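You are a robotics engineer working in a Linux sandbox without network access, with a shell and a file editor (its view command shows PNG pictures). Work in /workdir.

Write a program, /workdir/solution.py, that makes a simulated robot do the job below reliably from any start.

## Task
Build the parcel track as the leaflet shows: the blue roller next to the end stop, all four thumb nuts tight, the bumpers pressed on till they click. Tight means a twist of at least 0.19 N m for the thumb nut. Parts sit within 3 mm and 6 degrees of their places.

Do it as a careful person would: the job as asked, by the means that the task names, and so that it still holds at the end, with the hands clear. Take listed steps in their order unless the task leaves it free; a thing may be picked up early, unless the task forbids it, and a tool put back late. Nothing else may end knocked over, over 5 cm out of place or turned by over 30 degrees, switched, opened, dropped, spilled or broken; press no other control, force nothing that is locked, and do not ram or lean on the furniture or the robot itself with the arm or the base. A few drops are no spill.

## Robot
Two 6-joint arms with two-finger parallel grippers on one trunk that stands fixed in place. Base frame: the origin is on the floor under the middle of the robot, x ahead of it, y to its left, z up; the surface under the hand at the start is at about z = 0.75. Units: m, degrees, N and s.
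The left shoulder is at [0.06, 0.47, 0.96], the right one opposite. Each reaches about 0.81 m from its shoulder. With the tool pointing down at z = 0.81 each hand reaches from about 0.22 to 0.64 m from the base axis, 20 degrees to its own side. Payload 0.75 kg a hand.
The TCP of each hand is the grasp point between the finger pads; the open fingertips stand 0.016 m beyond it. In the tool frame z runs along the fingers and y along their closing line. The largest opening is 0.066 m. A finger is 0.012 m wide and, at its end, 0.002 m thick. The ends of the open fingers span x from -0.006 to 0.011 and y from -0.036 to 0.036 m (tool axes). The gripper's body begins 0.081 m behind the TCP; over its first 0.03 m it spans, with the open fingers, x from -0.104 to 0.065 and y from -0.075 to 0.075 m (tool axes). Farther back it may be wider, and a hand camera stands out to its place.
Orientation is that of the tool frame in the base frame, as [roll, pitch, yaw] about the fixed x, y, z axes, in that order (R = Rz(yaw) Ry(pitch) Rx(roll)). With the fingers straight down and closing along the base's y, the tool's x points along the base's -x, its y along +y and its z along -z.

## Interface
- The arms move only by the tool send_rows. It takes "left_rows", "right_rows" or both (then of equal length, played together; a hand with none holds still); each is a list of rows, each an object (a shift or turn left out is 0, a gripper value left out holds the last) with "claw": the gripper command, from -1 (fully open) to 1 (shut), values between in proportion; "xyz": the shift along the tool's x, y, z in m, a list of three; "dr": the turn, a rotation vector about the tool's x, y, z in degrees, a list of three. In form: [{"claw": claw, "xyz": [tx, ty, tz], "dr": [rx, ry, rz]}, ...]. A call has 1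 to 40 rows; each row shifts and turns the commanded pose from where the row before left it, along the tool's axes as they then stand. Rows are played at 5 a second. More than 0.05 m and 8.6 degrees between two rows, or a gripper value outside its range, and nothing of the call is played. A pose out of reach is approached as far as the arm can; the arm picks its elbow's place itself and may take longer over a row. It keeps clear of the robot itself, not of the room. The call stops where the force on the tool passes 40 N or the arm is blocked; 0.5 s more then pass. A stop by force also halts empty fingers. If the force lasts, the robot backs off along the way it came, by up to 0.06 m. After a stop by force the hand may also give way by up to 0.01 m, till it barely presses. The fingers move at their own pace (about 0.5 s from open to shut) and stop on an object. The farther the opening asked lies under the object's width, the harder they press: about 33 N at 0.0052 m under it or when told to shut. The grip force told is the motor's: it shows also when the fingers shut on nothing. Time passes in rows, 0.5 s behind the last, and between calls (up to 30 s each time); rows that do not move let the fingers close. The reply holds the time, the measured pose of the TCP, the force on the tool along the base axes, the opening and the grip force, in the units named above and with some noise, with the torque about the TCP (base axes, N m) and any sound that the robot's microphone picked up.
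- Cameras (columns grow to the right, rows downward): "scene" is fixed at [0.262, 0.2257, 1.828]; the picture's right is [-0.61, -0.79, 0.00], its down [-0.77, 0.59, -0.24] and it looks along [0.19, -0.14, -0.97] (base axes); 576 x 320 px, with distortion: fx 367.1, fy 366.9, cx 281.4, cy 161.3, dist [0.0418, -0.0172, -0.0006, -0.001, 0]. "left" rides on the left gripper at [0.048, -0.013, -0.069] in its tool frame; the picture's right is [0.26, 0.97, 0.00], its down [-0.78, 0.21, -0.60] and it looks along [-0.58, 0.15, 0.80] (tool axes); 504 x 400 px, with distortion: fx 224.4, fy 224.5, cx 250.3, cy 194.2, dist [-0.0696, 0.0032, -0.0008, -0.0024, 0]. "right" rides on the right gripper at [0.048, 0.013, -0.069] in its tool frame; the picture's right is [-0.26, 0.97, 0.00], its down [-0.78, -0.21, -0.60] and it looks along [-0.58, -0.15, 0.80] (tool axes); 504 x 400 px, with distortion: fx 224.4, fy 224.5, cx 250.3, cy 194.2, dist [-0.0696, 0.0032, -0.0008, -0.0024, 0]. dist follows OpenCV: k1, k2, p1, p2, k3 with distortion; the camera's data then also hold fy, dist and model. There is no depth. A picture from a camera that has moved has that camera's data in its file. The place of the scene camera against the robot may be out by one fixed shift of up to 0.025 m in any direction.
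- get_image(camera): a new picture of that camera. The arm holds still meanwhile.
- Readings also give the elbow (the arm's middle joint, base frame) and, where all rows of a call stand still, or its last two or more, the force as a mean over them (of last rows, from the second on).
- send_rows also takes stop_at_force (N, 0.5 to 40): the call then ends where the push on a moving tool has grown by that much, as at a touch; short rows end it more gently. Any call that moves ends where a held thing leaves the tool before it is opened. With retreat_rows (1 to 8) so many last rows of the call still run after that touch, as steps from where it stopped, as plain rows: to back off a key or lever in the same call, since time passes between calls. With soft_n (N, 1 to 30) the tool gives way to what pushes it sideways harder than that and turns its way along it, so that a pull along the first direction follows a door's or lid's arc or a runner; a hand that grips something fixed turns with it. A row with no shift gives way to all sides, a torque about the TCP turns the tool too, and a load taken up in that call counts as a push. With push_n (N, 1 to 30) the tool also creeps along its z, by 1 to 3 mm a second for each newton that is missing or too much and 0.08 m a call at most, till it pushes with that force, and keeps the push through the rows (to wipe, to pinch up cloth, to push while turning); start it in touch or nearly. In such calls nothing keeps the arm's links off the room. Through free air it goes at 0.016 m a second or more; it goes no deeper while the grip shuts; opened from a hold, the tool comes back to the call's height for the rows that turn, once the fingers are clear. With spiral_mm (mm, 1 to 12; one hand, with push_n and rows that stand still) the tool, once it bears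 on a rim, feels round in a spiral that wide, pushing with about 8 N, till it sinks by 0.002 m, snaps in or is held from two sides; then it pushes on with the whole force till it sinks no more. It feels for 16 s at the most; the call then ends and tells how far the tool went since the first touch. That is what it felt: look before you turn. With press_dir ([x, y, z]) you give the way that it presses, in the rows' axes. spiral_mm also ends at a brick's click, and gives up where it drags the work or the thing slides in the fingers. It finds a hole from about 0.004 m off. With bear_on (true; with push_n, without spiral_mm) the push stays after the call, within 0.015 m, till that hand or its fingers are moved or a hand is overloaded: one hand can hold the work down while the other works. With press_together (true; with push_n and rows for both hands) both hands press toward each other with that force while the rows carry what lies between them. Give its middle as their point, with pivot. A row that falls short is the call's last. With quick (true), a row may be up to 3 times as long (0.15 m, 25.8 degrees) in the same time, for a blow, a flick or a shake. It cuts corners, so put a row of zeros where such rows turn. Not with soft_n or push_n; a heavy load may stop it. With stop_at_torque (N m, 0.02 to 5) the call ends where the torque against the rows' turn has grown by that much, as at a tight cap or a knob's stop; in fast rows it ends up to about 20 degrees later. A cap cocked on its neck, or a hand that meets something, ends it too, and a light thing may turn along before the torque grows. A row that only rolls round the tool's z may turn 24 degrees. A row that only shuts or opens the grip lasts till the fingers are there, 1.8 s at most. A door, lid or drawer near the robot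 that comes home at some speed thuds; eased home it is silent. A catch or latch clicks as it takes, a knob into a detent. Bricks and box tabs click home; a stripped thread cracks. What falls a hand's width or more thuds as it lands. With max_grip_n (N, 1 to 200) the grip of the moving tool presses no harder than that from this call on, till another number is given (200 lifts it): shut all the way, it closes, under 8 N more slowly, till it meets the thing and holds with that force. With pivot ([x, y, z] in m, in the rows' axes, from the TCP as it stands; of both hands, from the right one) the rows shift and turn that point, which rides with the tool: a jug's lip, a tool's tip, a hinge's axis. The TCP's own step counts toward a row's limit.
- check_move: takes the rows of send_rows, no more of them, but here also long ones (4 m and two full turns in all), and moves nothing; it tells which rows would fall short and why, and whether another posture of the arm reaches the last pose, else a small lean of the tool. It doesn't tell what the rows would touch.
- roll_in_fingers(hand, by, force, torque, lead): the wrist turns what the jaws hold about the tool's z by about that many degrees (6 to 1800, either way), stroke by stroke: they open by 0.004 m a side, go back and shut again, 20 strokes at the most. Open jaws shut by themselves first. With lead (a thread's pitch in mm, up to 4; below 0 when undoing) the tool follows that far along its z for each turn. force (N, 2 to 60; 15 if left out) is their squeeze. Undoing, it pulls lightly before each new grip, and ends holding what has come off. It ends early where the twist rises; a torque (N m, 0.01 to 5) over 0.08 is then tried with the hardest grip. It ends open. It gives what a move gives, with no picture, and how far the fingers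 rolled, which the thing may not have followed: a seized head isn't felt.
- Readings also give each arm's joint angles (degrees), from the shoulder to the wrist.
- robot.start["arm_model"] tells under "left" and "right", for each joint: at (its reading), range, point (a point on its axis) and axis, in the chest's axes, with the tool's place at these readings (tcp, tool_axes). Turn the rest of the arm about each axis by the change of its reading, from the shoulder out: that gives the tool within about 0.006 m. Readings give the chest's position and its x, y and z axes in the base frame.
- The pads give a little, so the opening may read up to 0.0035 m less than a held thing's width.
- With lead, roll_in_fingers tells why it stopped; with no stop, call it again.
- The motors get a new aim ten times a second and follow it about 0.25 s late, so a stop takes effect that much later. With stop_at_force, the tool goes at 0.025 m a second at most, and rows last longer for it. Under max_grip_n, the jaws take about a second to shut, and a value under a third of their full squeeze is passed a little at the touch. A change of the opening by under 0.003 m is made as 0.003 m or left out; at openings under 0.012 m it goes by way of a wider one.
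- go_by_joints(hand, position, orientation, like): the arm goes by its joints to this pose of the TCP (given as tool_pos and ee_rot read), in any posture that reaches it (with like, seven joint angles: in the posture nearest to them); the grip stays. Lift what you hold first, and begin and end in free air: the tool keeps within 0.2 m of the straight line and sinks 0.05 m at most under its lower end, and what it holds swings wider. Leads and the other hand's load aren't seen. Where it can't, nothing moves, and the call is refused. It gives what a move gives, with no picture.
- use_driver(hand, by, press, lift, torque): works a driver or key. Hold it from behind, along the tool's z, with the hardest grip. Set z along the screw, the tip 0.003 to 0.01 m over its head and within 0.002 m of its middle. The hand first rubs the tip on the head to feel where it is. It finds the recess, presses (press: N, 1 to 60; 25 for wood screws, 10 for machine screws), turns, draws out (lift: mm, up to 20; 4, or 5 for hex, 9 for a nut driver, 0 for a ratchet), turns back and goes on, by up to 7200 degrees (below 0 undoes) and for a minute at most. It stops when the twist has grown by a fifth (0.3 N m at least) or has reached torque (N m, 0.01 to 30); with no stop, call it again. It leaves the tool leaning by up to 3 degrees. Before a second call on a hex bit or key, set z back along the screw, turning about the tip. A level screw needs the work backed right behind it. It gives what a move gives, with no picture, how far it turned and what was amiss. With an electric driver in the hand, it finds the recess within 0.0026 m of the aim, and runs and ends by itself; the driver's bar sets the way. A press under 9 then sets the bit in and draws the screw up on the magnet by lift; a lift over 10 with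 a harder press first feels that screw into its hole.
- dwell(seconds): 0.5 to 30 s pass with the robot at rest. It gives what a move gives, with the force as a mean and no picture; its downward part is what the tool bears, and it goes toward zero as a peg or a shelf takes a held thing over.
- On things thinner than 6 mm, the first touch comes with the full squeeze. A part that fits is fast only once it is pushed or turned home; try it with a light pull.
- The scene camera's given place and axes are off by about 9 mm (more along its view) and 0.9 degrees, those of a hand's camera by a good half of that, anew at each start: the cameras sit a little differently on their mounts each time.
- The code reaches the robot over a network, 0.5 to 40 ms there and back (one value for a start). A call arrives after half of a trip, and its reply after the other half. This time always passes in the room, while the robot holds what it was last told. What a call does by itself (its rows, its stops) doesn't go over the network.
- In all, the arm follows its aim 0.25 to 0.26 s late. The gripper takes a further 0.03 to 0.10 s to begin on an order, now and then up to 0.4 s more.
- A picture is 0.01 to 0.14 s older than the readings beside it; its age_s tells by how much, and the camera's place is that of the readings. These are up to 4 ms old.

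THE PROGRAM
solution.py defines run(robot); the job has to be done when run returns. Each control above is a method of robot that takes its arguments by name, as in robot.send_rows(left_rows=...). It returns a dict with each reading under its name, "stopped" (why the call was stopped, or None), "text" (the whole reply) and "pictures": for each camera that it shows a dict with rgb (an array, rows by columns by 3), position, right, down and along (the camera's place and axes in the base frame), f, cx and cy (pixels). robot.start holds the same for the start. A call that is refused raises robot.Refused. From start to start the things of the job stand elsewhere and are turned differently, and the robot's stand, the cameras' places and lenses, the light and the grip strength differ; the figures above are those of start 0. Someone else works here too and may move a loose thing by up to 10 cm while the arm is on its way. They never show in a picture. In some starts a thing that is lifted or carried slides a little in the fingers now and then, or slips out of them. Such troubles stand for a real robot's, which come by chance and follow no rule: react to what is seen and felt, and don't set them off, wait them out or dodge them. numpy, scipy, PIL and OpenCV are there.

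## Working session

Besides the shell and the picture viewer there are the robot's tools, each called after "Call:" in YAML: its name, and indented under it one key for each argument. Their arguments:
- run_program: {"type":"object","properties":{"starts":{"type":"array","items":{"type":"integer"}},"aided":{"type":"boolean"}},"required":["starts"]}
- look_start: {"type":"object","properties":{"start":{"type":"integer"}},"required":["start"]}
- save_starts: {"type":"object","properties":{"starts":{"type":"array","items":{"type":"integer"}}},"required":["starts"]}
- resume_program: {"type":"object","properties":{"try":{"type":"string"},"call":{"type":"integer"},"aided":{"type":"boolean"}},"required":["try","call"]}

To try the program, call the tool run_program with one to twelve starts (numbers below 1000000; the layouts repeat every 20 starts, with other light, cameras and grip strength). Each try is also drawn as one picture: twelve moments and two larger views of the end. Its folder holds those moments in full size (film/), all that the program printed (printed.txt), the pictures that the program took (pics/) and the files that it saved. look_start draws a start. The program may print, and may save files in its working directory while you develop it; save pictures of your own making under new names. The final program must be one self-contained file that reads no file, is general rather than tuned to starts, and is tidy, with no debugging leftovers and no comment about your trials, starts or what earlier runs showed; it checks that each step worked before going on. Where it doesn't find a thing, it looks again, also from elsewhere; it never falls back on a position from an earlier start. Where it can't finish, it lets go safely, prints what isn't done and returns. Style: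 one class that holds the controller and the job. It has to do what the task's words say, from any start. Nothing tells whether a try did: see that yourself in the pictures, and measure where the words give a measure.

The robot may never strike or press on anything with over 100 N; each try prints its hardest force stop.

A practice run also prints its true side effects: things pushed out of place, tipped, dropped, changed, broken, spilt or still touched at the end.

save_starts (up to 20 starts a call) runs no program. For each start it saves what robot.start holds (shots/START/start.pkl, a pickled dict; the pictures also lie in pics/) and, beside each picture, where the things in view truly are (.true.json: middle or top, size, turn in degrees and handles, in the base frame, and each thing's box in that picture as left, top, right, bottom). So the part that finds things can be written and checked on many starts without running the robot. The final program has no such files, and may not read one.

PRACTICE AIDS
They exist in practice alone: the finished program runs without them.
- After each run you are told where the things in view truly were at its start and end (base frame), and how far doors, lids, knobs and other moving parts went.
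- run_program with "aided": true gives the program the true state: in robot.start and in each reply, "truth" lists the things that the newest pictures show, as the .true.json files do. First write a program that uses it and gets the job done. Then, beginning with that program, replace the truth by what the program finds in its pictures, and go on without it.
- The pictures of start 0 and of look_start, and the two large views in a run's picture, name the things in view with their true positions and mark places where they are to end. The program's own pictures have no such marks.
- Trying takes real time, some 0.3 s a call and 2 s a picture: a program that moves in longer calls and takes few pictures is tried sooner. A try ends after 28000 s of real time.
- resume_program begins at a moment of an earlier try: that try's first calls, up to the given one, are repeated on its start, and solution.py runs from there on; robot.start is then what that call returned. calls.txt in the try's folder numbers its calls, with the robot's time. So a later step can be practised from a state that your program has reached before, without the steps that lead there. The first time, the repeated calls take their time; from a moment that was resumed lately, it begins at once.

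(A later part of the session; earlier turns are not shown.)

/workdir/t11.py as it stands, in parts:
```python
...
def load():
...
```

```bash
cd /workdir && cat src/e_core.py
```

```text
# ---------------------------------------------------------------- controller and job

SLACK = np.radians([0.1, 0.15, 0.2, 0.35, 0.3, 0.35])
CELL, MARGINS = 0.0015, (0.0015, 0.003, 0.006, 0.012)
MAP_CORNER, MAP_SHAPE = np.array([0.0, -0.75]), (680, 1000)


class ParcelTrack:
    """Builds the parcel track.

    One Kalman filter holds the errors of both arms and of all cameras together with the poses of the frame and
    the parts; every picture is matched against the parts' edges and refines it. The arms are driven joint by
    joint with their friction allowed for. A step that fails raises RuntimeError."""

    def __init__(self, robot):
        self.robot = robot
        self.bodies, self.cov = {}, np.zeros((0, 0))
        self.q, self.aim, self.opening, self.claw, self.mount = {}, {}, {}, {}, {}
        self.bias = {hand: np.zeros((2, 6)) for hand in HANDS}
        self.held = dict.fromkeys(HANDS)
        self.heard = ""
        self.bench = bench_solids()
        self.finger_skin, self.palm_skin = skin(finger(1, 0), 0.0035), skin(palm(), 0.008)
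        self.read(robot.start)
        for hand in HANDS:
            given = make_view(robot.start["pictures"][hand])["given"]
            self.mount[hand] = inverse(self.reading(robot.start, hand)) @ given
            self.add(hand + " base", None, shoulder(hand), spread(2, 0.3))
            self.add(hand, hand + " base", None, np.diag(np.r_[np.radians([2.0] * 6), SLACK] ** 2), offset=np.zeros(12))
            self.add(hand + " camera", hand, self.mount[hand], spread(4.5, 0.4))
            self.claw[hand] = -1.0
        self.add("scene camera", None, make_view(robot.start["pictures"]["scene"])["given"], spread(12, 0.8))

    # ------------------------------------------------------------ where things are

    def add(self, name, parent, T, cov, **more):
        span = slice(len(self.cov), len(self.cov) + len(cov))
        self.cov = block_diag(self.cov, cov)
        self.bodies[name] = dict(parent=parent, pose=T, span=span, **more)

    def put(self, name, parent, T, mm, degrees, axes=np.eye(3)):
        """Forget what was known of a part; it is now at T on parent, give or take so much along the axes."""
        body, P = self.bodies[name], self.where(parent)
        cov = spread(mm, degrees, P[:3, :3].T @ axes)
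        spins = KINDS[body["kind"]]["spins"]
        if spins is not None:
            axis = P[:3, :3].T @ T[:3, :3] @ spins
            keep = block_diag(np.eye(3), np.eye(3) - np.outer(axis, axis))
            cov = keep @ cov @ keep
        self.cov[body["span"]] = self.cov[:, body["span"]] = 0
        self.cov[body["span"], body["span"]] = cov
        body.update(parent=parent, pose=inverse(P) @ T)

    def locate(self, name):
        """A body's pose in the room, and how the filter's errors move it."""
        if name is None:
            return np.eye(4), np.zeros((6, len(self.cov)))
        body = self.bodies[name]
        P, G = self.locate(body["parent"])
        local, own = body["pose"], np.eye(6)
        if name in HANDS:
            local, J = chain(self.q[name] + self.offset(name))
            own = np.hstack([J, J])
        T = P @ local
        G = lever(T[:3, 3] - P[:3, 3]) @ G
        G[:, body["span"]] += block_diag(P[:3, :3], P[:3, :3]) @ own
        return T, G

    def where(self, name):
        return self.locate(name)[0]

    def offset(self, hand):
        return self.bodies[hand]["offset"].reshape(2, 6).sum(0)

    def tool_at(self, hand, q):
        return self.bodies[hand + " base"]["pose"] @ chain(q + self.offset(hand))[0]

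    def solve(self, hand, T):
        """The joint readings at which the tool truly is at T, or None."""
        q = joints_for(inverse(self.bodies[hand + " base"]["pose"]) @ T)
        if q is not None:
            q = q - self.offset(hand)
            if (q > JOINT_RANGE[0]).all() and (q < JOINT_RANGE[1]).all():
                return q

    def parts(self, *kinds):
        return [name for name, body in self.bodies.items()
                if body.get("kind") in (kinds or KINDS) and not body.get("lost")]

    def things(self, without=()):
        names = [name for name in ["frame"] * ("frame" in self.bodies) + self.parts() if name not in without]
        return [(self.bodies[name]["solids"], self.where(name)) for name in names]

    def gripper(self, hand):
        return finger(1, self.opening[hand]) + finger(-1, self.opening[hand]) + palm()

    # ------------------------------------------------------------ seeing

    def picture(self, eye):
        """A new picture, with a mask over what the grippers hide."""
        view = make_view(self.robot.get_image(camera=eye)["pictures"][eye])
        if eye in HANDS:
            self.follow(eye, self.q[eye], view["given"] @ inverse(self.mount[eye]))
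        view.update(name=eye + " camera", robot=np.zeros(view["rgb"].shape[:2], np.uint8),
                    grippers=[(self.gripper(hand), self.where(hand)) for hand in HANDS])
        to_camera = inverse(self.where(view["name"]))
        for solids, T in view["grippers"]:
            for solid in solids:
                corners = carry(to_camera @ T, solid["hull"])
                if (corners[:, 2] > 0.004).all() or len(solid["hull"]) > 8:
                    pixels = project(view, corners[corners[:, 2] > 0.004])
                    if len(pixels) > 2:
                        cv2.fillConvexPoly(view["robot"], cv2.convexHull(np.clip(pixels, -9000, 9000).astype(np.int32)), 1)
        view["robot"] = cv2.dilate(view["robot"], disc(4))
        return view

    def measure(self, view, name, least=0.5, widen=1.0, solids=None, others=None):
        """Match a body's edges in a picture and let the filter learn from it; tells the share that matched."""
        (camera, Gc), (T, Gt) = self.locate(view["name"]), self.locate(name)
        H = Gt - lever(T[:3, 3] - camera[:3, 3]) @ Gc
        prior = H @ self.cov @ H.T + spread(0.15, 0.05)
        view.pop("blind", None)
        if others is None:
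            others = self.things([name]) + [(self.bench, self.where("frame"))] + view["grippers"]
            if self.bodies[name]["parent"] not in HANDS:
                view["blind"] = view["robot"]
        fit = align(view, camera, [(solids or self.bodies[name]["solids"], T)], others, T[:3, 3], prior * widen ** 2)
        view["fit"] = fit
        if fit["share"] < least or fit["count"] < 14:
            return 0.0
        if widen > 1:
            for span in {self.bodies[name]["span"].start: self.bodies[name]["span"]}.values():
                if name != "frame":
                    self.cov[span, span] *= widen ** 2
            prior = H @ self.cov @ H.T + spread(0.15, 0.05)
        gain = self.cov @ H.T @ np.linalg.inv(prior)
        after = np.linalg.inv(np.linalg.inv(prior) + fit["information"])
        self.cov -= gain @ (prior - after) @ gain.T
        self.cov = (self.cov + self.cov.T) / 2
        change = gain @ fit["twist"]
        for body in self.bodies.values():
            if "offset" in body:
                body["offset"] += change[body["span"]]
            else:
                body["pose"] = motion(change[body["span"]], body["pose"][:3, 3]) @ body["pose"]
        return fit["share"]

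    def look(self, eye, *names):
        """Take a picture and measure the frame and the named parts in it; tells whether all these parts showed."""
        view = self.picture(eye)
        self.measure(view, "frame", least=0.4)
        return all([self.measure(view, name) or self.measure(view, name, widen=3) for name in names])

    # ------------------------------------------------------------ moving

    @staticmethod
    def reading(reply, hand):
        return pose(reply[hand + "_tool_pos"],
                    Rotation.from_euler("xyz", reply[hand + "_ee_rot"], degrees=True).as_matrix())

    def follow(self, hand, q, T):
        """Take over joint readings, sharpened by the finer reading T of the tool's pose."""
        tool, J = chain(q)
        weight = np.array([1 / 0.00012] * 3 + [1 / 0.0007] * 3)
        miss = difference(inverse(shoulder(hand)) @ T, tool)
        q = q + np.linalg.lstsq(np.vstack([J * weight[:, None], np.eye(6) / 0.0007]),
                                np.r_[miss * weight, np.zeros(6)], rcond=None)[0]
        if hand in self.bodies:
            body = self.bodies[hand]
            slack = slice(body["span"].start + 6, body["span"].stop)
            fade = np.exp(-np.linalg.norm(q - self.q[hand]) / np.radians(40))
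            body["offset"][6:] *= fade
            self.cov[slack] *= fade
            self.cov[:, slack] *= fade
            self.cov[slack, slack] += (1 - fade ** 2) * np.diag(SLACK ** 2)
        self.q[hand] = q

    def read(self, reply):
        for hand in HANDS:
            q = np.radians(np.delete(reply[hand + "_joint angles"], 2)) * SENSE[hand]
            self.follow(hand, q, self.reading(reply, hand))
            self.opening[hand] = reply[hand + "_opening"]
        self.last = reply
        self.heard += reply["text"].lower()

    def band(self, hand, q):
        return friction_band(q) + self.bias[hand]

    def jump(self, hand, q):
        """Go by joints, which also tells anew what the arm is commanded to."""
        aim = q - self.band(hand, q).mean(0)
        T = shoulder(hand) @ chain(aim)[0]
        self.read(self.robot.go_by_joints(
            hand=hand, position=T[:3, 3].tolist(), like=np.insert(np.degrees(aim) * SENSE[hand], 2, 0).tolist(),
            orientation=Rotation.from_matrix(T[:3, :3]).as_euler("xyz", degrees=True).tolist()))
        self.aim[hand] = aim

    def send(self, hand, aims, claws=None, **options):
        """Play joint commands as rows, one or more for each."""
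        rows, reached = [], []
        aim, T = self.aim[hand], chain(self.aim[hand])[0]
        for goal, claw in zip(aims, claws or [None] * len(aims)):
            whole = difference(chain(goal)[0], T)
            n = int(max(np.linalg.norm(whole[:3]) / 0.044, np.linalg.norm(whole[3:]) / 0.14)) + 1
            for aim in np.linspace(aim, goal, n + 1)[1:]:
                before, T = T, chain(aim)[0]
                step = inverse(before) @ T
                self.claw[hand] = self.claw[hand] if claw is None else claw
                rows.append(dict(xyz=step[:3, 3].tolist(), dr=np.degrees(rotvec(step[:3, :3])).tolist(),
                                 claw=float(self.claw[hand])))
                reached.append(aim)
        for first in range(0, len(rows), 40):
            self.read(self.robot.send_rows(**{hand + "_rows": rows[first:first + 40]}, **options))
            self.aim[hand] = reached[:first + 40][-1]
            if self.last["stopped"]:
                why = self.last["stopped"]
                self.jump(hand, self.q[hand])
                raise RuntimeError(f"the {hand} arm was stopped: {why}")

    def lead(self, hand, path, start=None, aim=None):
        """Commands that drag the joints along a path against their friction, and the way each moved last."""
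        at = self.q[hand] if start is None else start
        aim, way, aims = self.aim[hand] if aim is None else aim, np.zeros(6), []
        for q in path:
            moves = np.abs(q - at) > DEAD_ZONE
            turned = np.where(moves, np.sign(q - at), way)
            low, high = self.band(hand, q)
            lag = np.where(turned > 0, low, high)
            ready = np.where(turned != way, at - lag, aim)
            if len(path) > 1 and not aims and np.abs(ready - aim).max() > 0.004:
                aims.append(ready)
            at, way = np.where(moves, q, at), turned
            aim = np.where(way != 0, at - lag, aim)
            aims.append(aim)
        return aims, way

    def drive(self, hand, path, free=True, claw=None):
        """Follow a path of joint readings; in free air, learn the friction from where the joints end."""
        aims, way = self.lead(hand, path)
        self.send(hand, aims + aims[-1:], [claw] * (len(aims) + 1))
        if free:
            miss = (self.q[hand] - path[-1]) * (way != 0)
            self.bias[hand] += miss * np.where(way > 0, [[0.85], [0.25]], [[0.25], [0.85]])
            self.bias[hand] = np.clip(self.bias[hand], -0.02, 0.02)

    def line(self, hand, A, B, step):
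        """Joint readings along the straight way from pose A to pose B."""
        twist = difference(B, A)
        n = int(max(np.linalg.norm(twist[:3]), 0.2 * np.linalg.norm(twist[3:])) / step) + 1
        path = [self.solve(hand, motion(twist * s, A[:3, 3]) @ A) for s in np.arange(1, n + 1) / n]
        if path[-1] is None:
            raise RuntimeError(f"the {hand} arm cannot reach there")
        return [q for q in path if q is not None]

    def glide(self, hand, T, step=0.008, free=True, claw=None):
        self.drive(hand, self.line(hand, self.where(hand), T, step), free, claw)

    def miss(self, hand, T, span=0.06):
        twist = difference(T, self.where(hand))
        return np.linalg.norm(twist * (1, 1, 0.4, span, span, span))

    def settle(self, hand, T, tolerance=0.0006, span=0.06, tries=4):
        """Correct the tool's pose till it is at T; span is how far from the tool that matters."""
        for _ in range(tries):
            if self.miss(hand, T, span) < tolerance:
                return True
            self.glide(hand, T, 0.005)
        return self.miss(hand, T, span) < tolerance

    def pressing(self, hand, q, force, torque=(0, 0, 0)):
        """The command with which an arm that is blocked at q bears on its work with a force."""
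        give = chain(q)[1].T @ np.r_[force, torque] / STIFFNESS
        low, high = self.band(hand, q)
        return q - (low + high) / 2 + (high - low) / 2 * np.clip(give / 0.003, -1, 1) + give

    def press(self, hand, T, newtons, rows=4):
        q = self.line(hand, T, T, 1)[0]
        aims = list(np.linspace(self.aim[hand], self.pressing(hand, q, -newtons * EZ), rows + 1)[1:])
        self.send(hand, aims + aims[-1:])

    def relax(self, hand):
        """Stop bearing on anything, without moving."""
        self.send(hand, [self.pressing(hand, self.q[hand], np.zeros(3))] * 2)

    def jaws(self, hand, opening, **options):
        claw = float(np.clip(1 - opening / 0.033, -1, 1))
        self.send(hand, [self.aim[hand]] * 3, [claw] * 3, **options)

    # ------------------------------------------------------------ keeping clear

    def relief(self, without=()):
        """Height maps of all that stands on the bench, grown by each of the margins."""
        without = [*without, *self.held.values()]
        behind = MAP_CORNER[0] + CELL * np.arange(MAP_SHAPE[0]) - self.where("frame")[0, 3]
        profile = np.interp(behind, [0.112, 0.113, 0.15, 0.155, 0.19, 0.3], [0, 0.028, 0.028, 0.11, 0.13, 0.4])
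        heights = np.repeat(MAT_TOP + profile[:, None], MAP_SHAPE[1], 1).astype(np.float32)
        for solids, T in self.things(without):
            for solid in solids:
                cells = (carry(T, solid["hull"])[:, :2] - MAP_CORNER) / CELL
                (i, j), (k, m) = np.clip([cells.min(0), cells.max(0) + 2], 0, MAP_SHAPE).astype(int)
                spots = np.moveaxis(np.mgrid[i:k, j:m], 0, -1).reshape(-1, 2) * CELL + MAP_CORNER
                eye = np.r_[T[:2, 3], 100.0]
                rays = np.c_[spots - eye[:2], np.full(len(spots), RAIL_TOP - 100)] / (100 - RAIL_TOP)
                tops = 100 - cast([([solid], T)], eye, rays)[0].reshape(k - i, m - j)
                heights[i:k, j:m] = np.maximum(heights[i:k, j:m], tops)
        return np.stack([cv2.dilate(heights, disc(round(margin / CELL))) + margin for margin in MARGINS], -1)

    @staticmethod
    def intrusion(relief, points):
        """How deep the points reach into each margin."""
        i, j = np.clip(np.round((points[:, :2] - MAP_CORNER) / CELL).astype(int), 0, np.subtract(MAP_SHAPE, 1)).T
        return np.maximum(relief[i, j] - points[:, 2:], 0).max(0)

    def fingers_skin(self, opening):
        one = self.finger_skin + (0, opening / 2, 0)
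        return np.vstack([one, one * (1, -1, 1)])

    def effort(self, hand, T, relief=None, opening=0.066):
        """How awkward a tool pose is: stretched arm, strained wrist, tight space. Infinite where it won't do."""
        q = self.solve(hand, T)
        if q is None:
            return np.inf
        bend, roll, pitch, twist = np.degrees(q[2:] + self.offset(hand)[2:]) - (11.2, 0, 0, 0)
        if bend < 19 or pitch < 16 or abs(twist) > 160 or abs(roll) > 135:
            return np.inf
        cost = (max(0, 45 - bend) / 18) ** 2 + (max(0, 40 - pitch) / 15) ** 2 + (twist / 140) ** 6 + (roll / 110) ** 4
        if relief is not None:
            tips = self.intrusion(relief, carry(T, self.fingers_skin(opening)))
            body = self.intrusion(relief, carry(T, self.palm_skin))
            if tips[0] > 0.0005 or body[1] > 0:
                return np.inf
            cost += np.minimum(tips / 0.003, 1) @ (0, 2, 0.4, 0) + np.minimum(body / 0.005, 1) @ (0, 0, 3, 1)
        return cost

    def travel(self, hand, T, claw=None):
        """Take the tool to T over everything in between, no higher than need be."""
        goal = self.solve(hand, T)
        if goal is None:
            raise RuntimeError(f"the {hand} arm cannot reach there")
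        start, relief, name = self.where(hand), self.relief(), self.held[hand]
        cloud = [self.fingers_skin(self.opening[hand])[::2], self.palm_skin]
        if name:
            cloud.append(carry(self.bodies[name]["pose"], skin(self.bodies[name]["solids"], 0.005)))
        elif claw is not None:
            cloud.append(self.fingers_skin(0.033 * (1 - claw))[::2])
        cloud = np.vstack(cloud)

        def above(A, height):
            A = raised(A, max(0, height - A[2, 3]))
            inward = unit((shoulder(hand)[:3, 3] - A[:3, 3] + WRIST * A[:3, 2]) * (1, 1, 0))
            for shift in np.arange(0, 0.1, 0.004):
                q = self.solve(hand, pose(shift * inward) @ A)
                if q is not None:
                    return q

        def sweep(a, b):
            poses = [self.tool_at(hand, q) for q in np.linspace(a, b, 7)]
            size = sum(max(np.linalg.norm(d[:3]) / 0.03, np.linalg.norm(d[3:]) / 0.1)
                       for d in map(difference, poses[1:], poses))
            n = int(1.15 * size) + 2
            return [a + (b - a) * (s - np.sin(2 * np.pi * s) / 12) for s in np.arange(1, n + 1) / n]

        for height in min(start[2, 3], T[2, 3]) + np.arange(0, 0.3, 0.012):
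            first, second = above(start, height), above(T, height)
            if first is None or second is None:
                continue
            depth = np.array([self.intrusion(relief, carry(self.tool_at(hand, q), cloud))
                              for q in np.linspace(first, second, 2 * len(sweep(first, second)) + 1)])
            short = np.abs(second - first).max() < 0.12
            if not depth[:, 2 if short else 3].any():
                corners = [self.q[hand], first, second, goal]
                legs = [sweep(a, b) for a, b in zip(corners, corners[1:]) if np.abs(b - a).max() > 0.002]
                path = [q for leg in legs for q in leg + leg[-1:]] + [goal]
                return self.drive(hand, path, claw=claw)
        raise RuntimeError(f"the {hand} arm finds no free way")

    def home(self, hand):
        return pose((0.3, 0.56 * SIDE[hand], 0.95), turn(EZ, 15 * SIDE[hand]) @ DOWN)

    def park(self, hand):
        if np.linalg.norm(self.where(hand)[:3, 3] - self.home(hand)[:3, 3]) > 0.05:
            self.travel(hand, self.home(hand))
```

```bash
cd /workdir && cat src/f_job.py src/x_dev.py e4.py fake.py dev2.py
```

```text
    # ------------------------------------------------------------ finding things

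    def find_fingers(self, hand):
        """Find out how the hand camera sits against the fingers."""
        for attempt, opening in enumerate((0.066, 0.04, 0.066, 0.05, 0.066, 0.04)):
            if attempt in (2, 4):
                self.jump(hand, self.solve(hand, self.home(hand) @ pose(rotation=turn(EY, -12 * attempt))))
            self.jaws(hand, opening)
            view = self.picture(hand)
            backdrop = [([box((-9, 9), (-9, 9), (0.3, 0.4), "table", edges=False)], self.where(hand))]
            tips = [finger(side, self.opening[hand])[0] for side in (1, -1)]
            share = self.measure(view, hand, 0.75, solids=tips, others=backdrop)
            if share and attempt % 2:
                return self.jaws(hand, 0.066)
        raise RuntimeError(f"the {hand} camera does not show its fingers")

    def gaze(self, hand, target, distance, heading, pitch):
        """The tool pose from which the hand camera looks at a point past the fingertips."""
        R = turn(EZ, heading) @ turn(EY, -pitch) @ DOWN
        return pose(target - R @ (self.mount[hand][:3, 3] + distance * unit((-0.3, 0, 1))), R)

    def scan(self, view, solids, height, region, yaws, cell=0.002):
        camera = self.where(view["name"])
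        view.setdefault("ground", ground_tone(view, camera, ((0.3, 0.65), (-0.4, 0.4))))
        return search(view, camera, solids, height, region, yaws, view["robot"], cell)

    def find_frame(self):
        solids = frame_solids()
        self.add("frame", None, pose((0.55, 0, RAIL_TOP)), np.zeros((6, 6)), solids=solids)
        frame = self.bodies["frame"]
        for eye in ("scene", "left", "right", "scene"):
            if eye in HANDS:
                self.jump(eye, self.solve(eye, pose((0.33, 0.15 * SIDE[eye], 1.03), DOWN)))
            view = self.picture(eye)
            if eye in HANDS:
                self.jump(eye, self.solve(eye, self.home(eye)))
                continue
            for _, T in self.scan(view, solids, RAIL_TOP, ((0.35, 0.75), (-0.25, 0.25)), range(-15, 16, 3), 0.004)[:3]:
                frame["pose"] = T
                self.cov[frame["span"], frame["span"]] = spread((15, 15, 0.2), (0.05, 0.05, 1.5))
                if self.measure(view, "frame", 0.4):
                    return view
        raise RuntimeError("the frame is nowhere to be seen")

    def spot(self, view, kinds=tuple(KINDS)):
        """Enter the parts of these kinds that show in a picture and that are not known yet."""
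        F = self.where("frame")
        region = ((F[0, 3] - 0.29, F[0, 3] + 0.11), (F[1, 3] - 0.45, F[1, 3] + 0.44))
        for kind in sorted(kinds, key=["stop", "guide", "blue", "bumper", "nut", "steel"].index):
            shape = KINDS[kind]
            if len(self.parts(kind)) == shape["count"]:
                continue
            yaws = [0] if shape["spins"] is EZ else range(0, 180, 5 if kind == "guide" else 10)
            for score, T in self.scan(view, shape["solids"], MAT_TOP + shape["size"][2] / 2, region, yaws, 0.0025):
                spine = carry(T, np.outer(np.linspace(-0.4, 0.4, 9), EX) * shape["size"][0])
                sizes = [(0.168, 0.4, 0)] + [KINDS[self.bodies[name]["kind"]]["size"] for name in self.parts()]
                taken = any((np.abs(carry(inverse(level(U, "frame")), spine)[:, :2])
                             < np.array(size[:2]) / 2 + 0.008).all(1).any()
                            for (_, U), size in zip(self.things(), sizes))
                if score > 0.5 and not taken and len(self.parts(kind)) < shape["count"]:
                    self.enter(kind, T)
                    self.measure(view, self.entered, 0.3)

    def enter(self, kind, T):
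        name = next((name for name, body in self.bodies.items() if body.get("kind") == kind and body["lost"]),
                    f"{kind} {len(self.parts(kind)) + 1}")
        if name not in self.bodies:
            self.add(name, None, T, np.zeros((6, 6)), kind=kind, solids=KINDS[kind]["solids"])
        self.bodies[name].update(lost=False, seat=None)
        self.put(name, None, T, (7, 7, 0.3), (0.3, 0.3, 4))
        self.entered = name

    def learn_arm(self, hand):
        """Look at the frame from several sides, which tells the arm's errors."""
        F, side, seen = self.where("frame"), SIDE[hand], 0
        for x, y, distance, heading, pitch in ((-0.03, 0.03, 0.3, -15, 10), (-0.04, 0.08, 0.2, -55, 5),
                                               (-0.02, 0.1, 0.18, 10, 35), (-0.04, 0.02, 0.17, -45, 40),
                                               (-0.06, 0.13, 0.16, -95, 25)):
            T = self.gaze(hand, carry(F, (x, side * y, 0)), distance, side * heading, pitch)
            while self.effort(hand, T) > 3 and T[0, 3] > 0.2:
                T = pose((-0.015, 0.008 * side, 0)) @ T
            if self.solve(hand, T) is not None:
                self.travel(hand, T)
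                view = self.picture(hand)
                seen += bool(self.measure(view, "frame", 0.45))
        if seen < 2:
            raise RuntimeError(f"the {hand} camera cannot make out the frame")

    def prepare(self):
        for hand in HANDS:
            self.jump(hand, self.solve(hand, self.home(hand)))
        for hand in HANDS:
            self.find_fingers(hand)
        view = self.find_frame()
        for hand in HANDS[::-1]:
            self.learn_arm(hand)
            self.park(hand)
        self.spot(self.picture("scene"))

    # ------------------------------------------------------------ picking and placing

    def grasps(self, kind, passing=False, roll=0):
        """Grasps to choose from, the easiest first; for passing a part on, only such as leave room on it."""
        offsets = dict(stop=(0, 0.025, 0.05), guide=(0, 0.025, 0.045, 0.065), nut=(0,), bumper=(0,)).get(
            kind, (0, 0.012, 0.024, 0.036))
        rises = (0, 0.003) if KINDS[kind]["spins"] is EX else (0,)
        leans = range(0, 56, 5) if KINDS[kind]["spins"] is EZ else range(0, 51, 10)
        options = [((lean / 35) ** 2 + (offset / 0.03) ** 2 + rise / 0.003, raised(grasp(kind, lean, -offset, r), rise))
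                   for lean in leans for offset in offsets for rise in rises for r in {roll, -roll}
                   if not passing or (lean >= 20 and offset >= 0.02)]
        return sorted(options, key=lambda option: option[0])

    def room(self, kind, G=np.eye(4)):
        """The opening with which the fingers come to a part and leave it."""
        return self.width(kind, G) + (0.008 if KINDS[kind]["spins"] is EX else 0.011)

    @staticmethod
    def width(kind, G):
        """How wide a part is between the fingers of a grasp."""
        size = KINDS[kind]["size"]
        return size[1] if KINDS[kind]["spins"] is not None else size[1] * abs(G[1, 1]) + size[2] * abs(G[2, 1])

    def stance(self, hand, kind, T, G, relief):
        """The least awkward way for a hand with grasp G to have a part at T: its effort, and the part's pose."""
        options = []
        for S in variants(kind):
            cost = self.effort(hand, T @ S @ G) + (np.arccos(np.clip(S[2, 2], -1, 1)) / 0.4) ** 2
            if np.isfinite(cost) and self.solve(hand, T @ S @ raised(G, 0.035)) is not None:
                options.append((cost, T @ S))
        best = (np.inf, None)
        for cost, U in sorted(options, key=lambda option: option[0]):
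            if cost < best[0]:
                cost += self.effort(hand, U @ G, relief, self.room(kind, G)) - self.effort(hand, U @ G)
                best = min(best, (cost, U), key=lambda option: option[0])
        return best

    def plan(self, hand, name, places, **which):
        """The best grasp for having a part at all of these places: its effort, itself, and the part's first pose."""
        kind, relief, best = self.bodies[name]["kind"], self.relief([name]), (np.inf, None, None)
        for cost, G in self.grasps(kind, **which):
            for T in places[::-1]:
                if cost < best[0]:
                    more, U = self.stance(hand, kind, T, G, relief)
                    cost += more
            if cost < best[0]:
                best = (cost, G, U)
        return best

    def lying(self, name):
        return level(self.where(name), self.bodies[name]["kind"])

    def holds(self, hand, name):
        width = self.width(self.bodies[name]["kind"], inverse(self.where(name)) @ self.where(hand))
        return width - 0.0045 < self.opening[hand] < width + 0.003

    def grip(self, hand, name, G, back):
        """From a look at a part, close in on it along back and take it with grasp G."""
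        opening = self.room(self.bodies[name]["kind"], G)
        self.glide(hand, self.where(name) @ pose(0.022 * back) @ G, claw=1 - opening / 0.033)
        self.settle(hand, self.where(name) @ pose(0.022 * back) @ G, 0.001)
        self.glide(hand, self.where(name) @ G, 0.005)
        self.settle(hand, self.where(name) @ G, 0.0008, tries=2)
        self.jaws(hand, 0)
        if not self.holds(hand, name):
            self.jaws(hand, opening)
            self.glide(hand, self.where(name) @ pose(0.035 * back) @ G)
            raise RuntimeError(f"the grip on {name} failed")

    def pick(self, hand, name, G, U):
        """Pick up a part that lies at U."""
        body = self.bodies[name]
        body["pose"] = inverse(self.where(body["parent"])) @ U
        for _ in range(3):
            self.travel(hand, self.where(name) @ raised(G, 0.035), claw=-1)
            if not self.look(hand, name):
                raise RuntimeError(f"{name} is not where it was")
            if self.miss(hand, self.where(name) @ raised(G, 0.035)) < 0.012:
                break
        self.grip(hand, name, G, EZ)
        self.attach(hand, name)
        self.glide(hand, raised(self.where(hand), 0.03))

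    def hand_over(self, giver, taker, name, G):
        """Pass a long part from hand to hand, low over the mat; G is the taker's grasp."""
        body, relief = self.bodies[name], self.relief()
        kind, grip = body["kind"], inverse(body["pose"])
        ends = np.sign(G[0, 3]) * np.sign(grip[0, 3])
        facing = turn(EZ, 180 * (ends > 0))
        cloud = np.vstack([self.fingers_skin(0.066), self.fingers_skin(self.room(kind, G)), self.palm_skin])
        options = []
        for spin in range(-80, 81, 10) if KINDS[kind]["spins"] is EX else [0]:
            S = pose(rotation=facing @ turn(EX, spin))
            clearance = min(gap(self.gripper(giver), carry(body["pose"] @ S @ G @ pose((0, 0, -back)), cloud))
                            for back in (0, 0.02, 0.04))
            for roll, height, x in itertools.product(range(-50, 51, 10), (0.05, 0.07, 0.09), (-0.17, -0.13)):
                R = turn(EZ, 90 * SIDE[giver] * np.sign(grip[0, 3])) @ turn(EX, roll)
                H = pose((self.where("frame")[0, 3] + x, 0, MAT_TOP + height), R)
                if clearance > 0.008:
                    cost = 15 * height + max(0, 0.025 - clearance) / 0.005
                    for hand, T in ((giver, H @ grip), (taker, H @ S @ G)):
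                        cost += self.effort(hand, T, relief, 0.05) + 3 * T[2, 1] ** 2
                    options.append((cost, H, S))
        cost, H, S = min(options, key=lambda option: option[0], default=(np.inf, None, None))
        if not np.isfinite(cost):
            raise RuntimeError(f"the hands cannot meet to pass {name} on")
        self.travel(giver, H @ grip)
        self.look(giver, name)
        body["pose"] = body["pose"] @ S
        hover = self.where(name) @ G @ pose((0, 0, -0.04))
        self.travel(taker, pose((0, 0.07 * SIDE[taker], 0)) @ hover, claw=-1)
        self.glide(taker, hover, 0.015)
        if not self.look(taker, name):
            self.glide(taker, pose((0, 0.07 * SIDE[taker], 0)) @ hover, 0.015)
            raise RuntimeError(f"{name} does not show in the other hand")
        self.grip(taker, name, G, -G[:3, 2])
        self.jaws(giver, self.opening[giver] + 0.018)
        self.held[giver] = None
        self.attach(taker, name)
        self.glide(giver, self.where(giver) @ pose((0, 0, -0.035)))
        self.glide(giver, pose((0, 0.07 * SIDE[giver], 0.01)) @ self.where(giver), 0.02)
        self.park(giver)

    def fetch(self, name, goal, hands=HANDS):
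        """Get a part into a hand that can bring it to the goal, and tell which that is."""
        kind, here = self.bodies[name]["kind"], self.lying(name)
        direct = {hand: self.plan(hand, name, [here, goal]) for hand in hands}
        hand = min(hands, key=lambda h: direct[h][0])
        ways = [(direct[hand][0], hand, None)]
        if direct[hand][0] > 4 and KINDS[kind]["spins"] is not EZ:
            for giver, taker in (HANDS, HANDS[::-1]):
                first = self.plan(giver, name, [here], passing=True)
                for roll in (0, 43) if kind == "guide" and first[1] is not None else (0,):
                    second = self.plan(taker, name, [goal], passing=True, roll=roll)
                    ways.append((first[0] / 2 + second[0] + 1 + roll / 15, taker, (giver, first, second)))
        cost, hand, passing = min(ways, key=lambda way: way[0])
        if not np.isfinite(cost):
            raise RuntimeError(f"neither hand can bring {name} to its place")
        picker, first = passing[:2] if passing else (hand, direct[hand])
        self.park(other(picker))
        self.pick(picker, name, *first[1:])
        if passing:
            self.hand_over(picker, hand, name, passing[2][1])
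        return hand

    def attach(self, hand, name):
        """The fingers have shut on a part, which centres it and squares it to them."""
        tool = self.where(hand)
        local = inverse(tool) @ self.where(name)
        axis = EZ if KINDS[self.bodies[name]["kind"]]["spins"] is EZ else EX
        along = local[:3, :3] @ axis
        square = Rotation.align_vectors([along * (1, 0, 1)], [along])[0].as_matrix()
        local = pose(local[:3, 3] * (1, 0, 1), square @ local[:3, :3])
        self.put(name, hand, tool @ local, (1.2, 0.4, 1.2), (0.8, 2, 0.8), tool[:3, :3])
        self.held[hand] = name

    def release(self, hand, name, T, mm=(1.5, 1.5, 0.4), degrees=(0.5, 0.5, 1)):
        """Let go of a part that is to come to rest at T, and draw back."""
        kind, G = self.bodies[name]["kind"], inverse(self.bodies[name]["pose"])
        up = unit(np.cross(self.where(name)[:3, 0], self.where(hand)[:3, 1])) if KINDS[kind]["spins"] is not EZ else EZ
        self.relax(hand)
        self.jaws(hand, self.room(kind, G))
        self.held[hand] = None
        self.put(name, "frame", T, mm, degrees)
        self.glide(hand, pose(0.035 * up * np.sign(up[2])) @ self.where(hand), 0.006)

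    def line_up(self, hand, name, seat, entry, tolerance):
        """Bring a held part just over its seat on the frame; returns the tool's pose for a height over the seat."""
        body = self.bodies[name]
        kind = body["kind"]
        U = self.stance(hand, kind, self.where("frame") @ seat, inverse(body["pose"]), self.relief())[1]
        if U is None:
            raise RuntimeError(f"the {hand} hand cannot bring {name} to its place")
        turned = inverse(self.where("frame")) @ U

        def over(height):
            return self.where("frame") @ raised(turned, height) @ inverse(body["pose"])

        self.travel(hand, over(entry + 0.016))
        for _ in range(4):
            if not self.holds(hand, name):
                raise RuntimeError(f"{name} has slipped out")
            self.look(hand, name)
            if self.miss(hand, over(entry + 0.004)) < tolerance:
                break
            self.settle(hand, over(entry + 0.004), 0.6 * tolerance)
        return over

    def height_over(self, name, seat):
        return (inverse(self.where("frame")) @ self.where(name))[2, 3] - seat[2, 3]

    def insert(self, hand, name, seat, entry, tolerance=0.0012):
        for _ in range(3):
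            over = self.line_up(hand, name, seat, entry, tolerance)
            self.glide(hand, over(-0.001), 0.003, free=False)
            if self.height_over(name, seat) > 0.0015:
                self.press(hand, over(0), 3)
            if self.height_over(name, seat) < 0.0035:
                self.release(hand, name, self.where("frame") @ seat)
                return self.look(hand, name)
            self.glide(hand, over(entry + 0.016))
        raise RuntimeError(f"{name} does not go into its place")

import pickle,time
np.set_printoptions(precision=4,suppress=True,linewidth=170)
NAMES={'steel roller':'steel','brake roller':'blue','side guide':'guide','thumb nut':'nut','entry bumper':'bumper','end stop':'stop'}
def mmdeg(d): return '[%s|%s]'%(' '.join('%.1f'%(x*1e3) for x in d[:3]),' '.join('%.1f'%np.degrees(x) for x in d[3:]))
class Dev(ParcelTrack):
    def __init__(s,robot):
        s.n=0;s.truth=[];s.moves=[];s.logf=open('log.txt','w');s.calls=0
        class R:
            start=robot.start
            def __getattr__(_,k):
                def f(**kw):
                    r=getattr(robot,k)(**kw);s.calls+=1;s.truth=r.get('truth',s.truth)
                    if k=='get_image': s.raw=r['pictures'][kw['camera']]
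                    else:
                        ex=[l for l in r['text'].split('\n') if not l.startswith(('clock','left','right','chest','truth'))]
                        if ex or r['stopped']: s.log('  TEXT',k,ex,r['stopped'])
                    return r
                return f
        super().__init__(R())
    def log(s,*a): print('%d %.0f'%(s.calls,s.last['clock']),*a,file=s.logf,flush=True)
    def picture(s,eye):
        v=super().picture(eye);s.n+=1;v['n']=s.n
        im=(255*(v['rgb']/np.percentile(v['rgb'],99)).clip(0,1)**.7).astype(np.uint8)[:,:,::-1]
        v['im']=cv2.resize(im,None,fx=2,fy=2,interpolation=cv2.INTER_CUBIC);s.flush(v)
        pickle.dump(dict(raw=s.raw,eye=eye,truth=s.truth,state={k:getattr(s,k) for k in('q','opening','held','mount','aim')},cov=s.cov.astype(np.float32),bodies={k:{a:b for a,b in d.items() if a!='solids'} for k,d in s.bodies.items()}),open('v%03d.pkl'%s.n,'wb'))
        return v
    def flush(s,v): cv2.imwrite('v%03d.jpg'%v['n'],v['im'] if v['name'][0]=='s' else v['im'][::-1,::-1])
    def err(s,name):
        k=s.bodies[name].get('kind');p=s.where(name)[:3,3]
        c=[np.array(t['centre']) for t in s.truth if NAMES.get(t['name'])==k]
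        return np.round((p-min(c,key=lambda c:np.linalg.norm(c-p)))*1e3,1) if c else ''
    def tru(s,name):
        k=s.bodies[name].get('kind');p=s.where(name)[:3,3];c=[t for t in s.truth if NAMES.get(t['name'])==k]
        return {a:b for a,b in min(c,key=lambda t:np.linalg.norm(np.array(t['centre'])-p)).items() if a not in('box','name','size')} if c else None
    def measure(s,v,name,*a,**k):
        t=time.process_time();r=super().measure(v,name,*a,**k);f=v['fit']
        s.log('  v%03d'%v['n'],v['name'][0],name,'ok' if r else 'NO','%.2f'%f['share'],f['count'],mmdeg(f['twist']),'far %.1f'%f.get('far',0),'w%g'%k['widen'] if 'widen' in k else '','err',s.err(name),'%.1fs'%(time.process_time()-t))
        for p,g in zip(f.get('pixels',[]),f.get('good',[])): cv2.circle(v['im'],tuple(np.round(((p+.5)*2-.5)*16).astype(int)),18,((0,255,0) if name=='frame' else (255,255,0)) if g else (0,0,255),-1,cv2.LINE_AA,4)
        s.flush(v);return r
    def drive(s,hand,path,free=True,claw=None):
        q0=s.q[hand];way=s.lead(hand,path)[1];super().drive(hand,path,free,claw)
        s.moves.append((hand,q0,path[-1],s.aim[hand],s.q[hand],way,len(path),free,s.held[hand],s.last[hand+'_contact_force']))
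        s.log('    drive',hand[0],len(path),mmdeg(difference(s.where(hand),s.tool_at(hand,path[-1]))),np.round(np.degrees(s.q[hand]-path[-1]),2),way.astype(int),'F',s.last[hand+'_contact_force'])
    def dump(s):
        pickle.dump(s.moves,open('moves.pkl','wb'))
        for h in HANDS: s.log(h,'offset',np.round(np.degrees(s.bodies[h]['offset']),2),'base',mmdeg(difference(s.where(h+' base'),shoulder(h))),'mount',mmdeg(difference(s.bodies[h+' camera']['pose'],s.mount[h])))
        if 'frame' in s.bodies: s.log('frame',mmdeg(difference(s.where('frame'),np.eye(4))))
def traced(n):
    def f(s,*a,**k):
        s.log('>',n,*[x for x in a if isinstance(x,(str,float,int))]);r=getattr(ParcelTrack,n)(s,*a,**k)
        if n=='plan' and r[1] is not None: s.log('  plan %.1f'%r[0],'grasp',np.round(r[1][:3,3]*1e3),'tool z',np.round((r[2]@r[1])[:3,2],2),'q',np.round(np.degrees(s.solve(a[0],r[2]@r[1]))))
        if n in('jaws','press','relax'): s.log('    op',s.opening[a[0]],s.last[a[0]+'_gripper_force'],'F',s.last[a[0]+'_contact_force'],s.last[a[0]+'_torque'],'at',np.round(s.where(a[0])[:3,3],4))
        if n=='height_over': s.log('    height %.1f'%(r*1e3))
        return r
    setattr(Dev,n,f)
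for n in 'fetch grip find_fingers find_frame learn_arm spot plan pick insert line_up release jaws press relax park height_over travel hand_over fit_roller fit_stop fit_guide fit_nut fit_bumper screw refind set_down'.split():
    if hasattr(ParcelTrack,n): traced(n)
def run(robot):
    s=Dev(robot)
    try: experiment(s)
    except Exception:
        import traceback;print(traceback.format_exc()[-900:]);s.log(traceback.format_exc())
    s.dump()
def experiment(s):
    s.prepare();s.dump()
    for n in s.parts(): s.log(n,np.round(s.where(n)[:3,3],3),s.err(n))
    F=s.where('frame')
    rs=sorted(s.parts('steel'),key=lambda n:s.where(n)[0,3])
    seat=lambda i:pose((0,SLOT_Y[i],-0.009))
    def do(n,se,entry,up=0):
        h=s.fetch(n,F@raised(se,up));s.insert(h,n,raised(se,up),entry-up);s.log('TRUTH',s.tru(n))
    do(rs[0],seat(2),.013);do(rs[1],seat(5),.013);do(rs[-1],seat(1),.013)
    do(s.parts('stop')[0],pose((0,STOP_Y,FLOOR+0.031)),.037)
    gs=sorted(s.parts('guide'),key=lambda n:-s.where(n)[0,3])
    do(gs[0],pose((RAIL_X,0,.007),turn(EZ,90)),STUD_TOP,.014)
    do(gs[1],pose((-RAIL_X,0,.007),turn(EZ,90)),STUD_TOP,.004)
    for h in HANDS: s.park(h)
    s.picture('scene')
# offline smoke test: kinematic robot, start pictures
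import pickle,os,sys
exec(open('/workdir/solution.py').read())
from dev2 import truth
class Fake:
    Refused=Exception
    def __init__(s,n):
        s.start=pickle.load(open(f'/workdir/shots/{n}/start.pkl','rb'));s.d=dict(s.start);s.T={h:ParcelTrack.reading(s.start,h) for h in HANDS};s.t=0
    def rep(s):
        for h in HANDS:
            a=joints_for(inverse(shoulder(h))@s.T[h]);q=a+friction_band(a).mean(0);T=shoulder(h)@chain(q)[0]
            s.d[h+'_tool_pos']=T[:3,3];s.d[h+'_ee_rot']=Rotation.from_matrix(T[:3,:3]).as_euler('xyz',degrees=True);s.d[h+'_joint angles']=np.insert(np.degrees(q)*SENSE[h],2,0)
        s.d['clock']=s.t;return dict(s.d)
    def go_by_joints(s,hand,position,orientation,like): s.T[hand]=pose(position,Rotation.from_euler('xyz',orientation,degrees=True).as_matrix());return s.rep()
    def send_rows(s,**k):
        for h in HANDS:
            for r in k.get(h+'_rows',[]):
                assert np.linalg.norm(r['xyz'])<.05 and np.linalg.norm(r['dr'])<8.6
                s.T[h]=s.T[h]@pose(r['xyz'],Rotation.from_rotvec(r['dr'],degrees=True).as_matrix());s.d[h+'_opening']=.033*(1-r['claw']);s.t+=.2
        s.t+=.5;return s.rep()
    def get_image(s,camera): return s.start
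def setup(n,F=None):
    os.makedirs('/tmp/fk',exist_ok=True);os.chdir('/tmp/fk');s=Dev(Fake(n));th,F0=truth(n);F=F0 if F is None else np.r_[F,RAIL_TOP]
    for h in HANDS: s.jump(h,s.solve(h,s.home(h)))
    s.add('frame',None,pose(F),spread(1,.1),solids=frame_solids())
    for k,c,y in th: s.enter(k,pose(c+F-F0,turn(EZ,y+(0 if k=='guide' else 90))))
    return s
if __name__=='__main__':
    s=setup(int(sys.argv[1]));s.look=lambda *a:True;s.holds=lambda *a:True;s.prepare=lambda:None;s.height_over=lambda *a:0;s.picture=lambda e:None
    t=time.time();experiment(s);print(time.time()-t,s.robot.start['clock'],s.last['clock'],s.calls)
import pickle,json,glob,sys,time
for f in ('a_geom','c_vision','b_arm','d_parts'): exec(open(f'/workdir/src/{f}.py').read())
np.set_printoptions(precision=4,suppress=True,linewidth=170)
NAMES={'steel roller':'steel','brake roller':'blue','side guide':'guide','thumb nut':'nut','entry bumper':'bumper','end stop':'stop'}
def truth(s):
    T={}
    for c in('scene','left','right'):
        for t in json.load(open(f'/workdir/shots/{s}/pics/000_{c}.true.json'))['things']: T[(NAMES[t['name']],tuple(t['centre']))]=t['yaw']
    F=[np.array(c)+(.06,.39,.015) for (n,c) in T if n=='stop'][0]
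    return [(n,np.array(c),y) for (n,c),y in T.items()],F
def tile(ims,cols,out='/workdir/v/m.png'):
    ims=list(ims);H=max(i.shape[0] for i in ims);W=max(i.shape[1] for i in ims)
    ims=[cv2.copyMakeBorder(i,0,H-i.shape[0],0,W-i.shape[1],0) for i in ims]
    while len(ims)%cols: ims.append(np.zeros_like(ims[0]))
    cv2.imwrite(out,np.vstack([np.hstack(ims[i:i+cols]) for i in range(0,len(ims),cols)]))
def bright(v,sc=1):
    im=(255*(v['rgb']/np.percentile(v['rgb'],99)).clip(0,1)**.7).astype(np.uint8)[:,:,::-1]
    return cv2.resize(im,None,fx=sc,fy=sc,interpolation=cv2.INTER_CUBIC)
```

```bash
cd /workdir && ls runs start0/pics shots/7 shots/7/pics && cat mont.py crop.py && python3 - <<'E'
import json
d=json.load(open('shots/7/pics/000_scene.true.json'))
for t in d['things']: print({k:v for k,v in t.items() if k!='box'})
print([k for k in d])
E
```

```text
runs:
002_start1
003_start16
004_start10
005_start11
005_start13

shots/7:
pics
start.pkl

shots/7/pics:
000_left.json
000_left.png
000_left.true.json
000_right.json
000_right.png
000_right.true.json
000_scene.json
000_scene.png
000_scene.true.json

start0/pics:
000_left.json
000_left.png
000_right.json
000_right.png
000_scene.json
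000_scene.png
import sys,cv2,numpy as np
# usage: mont.py out scale cols [rot] files...
out=sys.argv[1];sc=float(sys.argv[2]);cols=int(sys.argv[3]);fs=sys.argv[4:]
rot=False;g=1
while fs[0] in('rot','gam'):
    if fs[0]=='rot':rot=True
    else:g=0.6
    fs=fs[1:]
ims=[]
for f in fs:
    i=cv2.imread(f)
    if rot:i=i[::-1,::-1].copy()
    i=(255*(i/255.)**g).astype(np.uint8)
    i=cv2.resize(i,None,fx=sc,fy=sc,interpolation=cv2.INTER_CUBIC if sc>1 else cv2.INTER_AREA)
    cv2.putText(i,f.split('/')[-1][:-4],(4,14),0,0.5,(0,255,255),1)
    ims.append(i)
H=max(i.shape[0] for i in ims);W=max(i.shape[1] for i in ims)
ims=[cv2.copyMakeBorder(i,0,H-i.shape[0],0,W-i.shape[1],0) for i in ims]
while len(ims)%cols: ims.append(np.zeros_like(ims[0]))
cv2.imwrite(out,np.vstack([np.hstack(ims[i:i+cols]) for i in range(0,len(ims),cols)]))
import sys,cv2,numpy as np
# crop.py out cols size file:x0,y0,w,h ... (coords in the 180-rotated picture)
out=sys.argv[1];cols=int(sys.argv[2]);W=int(sys.argv[3]);ims=[]
for a in sys.argv[4:]:
    f,c=a.split(':');x,y,w,h=map(int,c.split(','))
    i=cv2.imread(f)[::-1,::-1][y:y+h,x:x+w].astype(np.float32)
    i=(i/np.percentile(i,99.5)).clip(0,1)**0.7*255
    s=W/w;i=cv2.resize(i.astype(np.uint8),None,fx=s,fy=s,interpolation=cv2.INTER_CUBIC)
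    ims.append(i)
H=max(i.shape[0] for i in ims);W=max(i.shape[1] for i in ims)
ims=[cv2.copyMakeBorder(i,0,H-i.shape[0],0,W-i.shape[1],0) for i in ims]
while len(ims)%cols: ims.append(np.zeros_like(ims[0]))
cv2.imwrite(out,np.vstack([np.hstack(ims[i:i+cols]) for i in range(0,len(ims),cols)]))
{'name': 'steel roller', 'centre': [0.449, 0.295, 0.771], 'size': [0.026, 0.026, 0.166], 'yaw': 0.0, 'tilt': 90, 'foot_top_z': [0.758, 0.783]}
{'name': 'steel roller', 'centre': [0.245, 0.295, 0.771], 'size': [0.026, 0.026, 0.166], 'yaw': 0.0, 'tilt': 90, 'foot_top_z': [0.758, 0.783]}
{'name': 'steel roller', 'centre': [0.5, 0.295, 0.771], 'size': [0.026, 0.026, 0.166], 'yaw': 0.0, 'tilt': 90, 'foot_top_z': [0.758, 0.783]}
{'name': 'steel roller', 'centre': [0.296, 0.295, 0.771], 'size': [0.026, 0.026, 0.166], 'yaw': 0.0, 'tilt': 90, 'foot_top_z': [0.758, 0.783]}
{'name': 'steel roller', 'centre': [0.551, 0.295, 0.771], 'size': [0.026, 0.026, 0.166], 'yaw': 0.0, 'tilt': 90, 'foot_top_z': [0.758, 0.783]}
{'name': 'steel roller', 'centre': [0.398, 0.295, 0.771], 'size': [0.026, 0.026, 0.166], 'yaw': 0.0, 'tilt': 90, 'foot_top_z': [0.758, 0.783]}
{'name': 'brake roller', 'centre': [0.347, 0.295, 0.771], 'size': [0.026, 0.026, 0.166], 'yaw': 0.0, 'tilt': 90, 'foot_top_z': [0.758, 0.783]}
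{'name': 'end stop', 'centre': [0.4, -0.43, 0.789], 'size': [0.006, 0.166, 0.062], 'yaw': -90.0, 'tilt': 0, 'foot_top_z': [0.758, 0.82]}
{'name': 'side guide', 'centre': [0.322, -0.05, 0.765], 'size': [0.31, 0.015, 0.014], 'yaw': -90.0, 'tilt': 0, 'foot_top_z': [0.758, 0.772]}
{'name': 'side guide', 'centre': [0.234, -0.07, 0.765], 'size': [0.31, 0.015, 0.014], 'yaw': -83.0, 'tilt': 0, 'foot_top_z': [0.758, 0.772]}
{'name': 'entry bumper', 'centre': [0.515, -0.3, 0.769], 'size': [0.028, 0.027, 0.022], 'yaw': -90.0, 'tilt': 0, 'foot_top_z': [0.758, 0.78]}
{'name': 'thumb nut', 'centre': [0.43, -0.3, 0.767], 'size': [0.026, 0.026, 0.018], 'yaw': -90.0, 'tilt': 0, 'foot_top_z': [0.758, 0.776]}
{'name': 'thumb nut', 'centre': [0.432, -0.385, 0.767], 'size': [0.026, 0.026, 0.018], 'yaw': 170.0, 'tilt': 0, 'foot_top_z': [0.758, 0.776]}
{'name': 'entry bumper', 'centre': [0.515, -0.362, 0.769], 'size': [0.028, 0.027, 0.022], 'yaw': -90.0, 'tilt': 0, 'foot_top_z': [0.758, 0.78]}
{'name': 'thumb nut', 'centre': [0.355, -0.3, 0.767], 'size': [0.026, 0.026, 0.018], 'yaw': -90.0, 'tilt': 0, 'foot_top_z': [0.758, 0.776]}
{'name': 'thumb nut', 'centre': [0.321, -0.382, 0.767], 'size': [0.026, 0.026, 0.018], 'yaw': 34.0, 'tilt': 0, 'foot_top_z': [0.758, 0.776]}
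['time_s', 'things']
```

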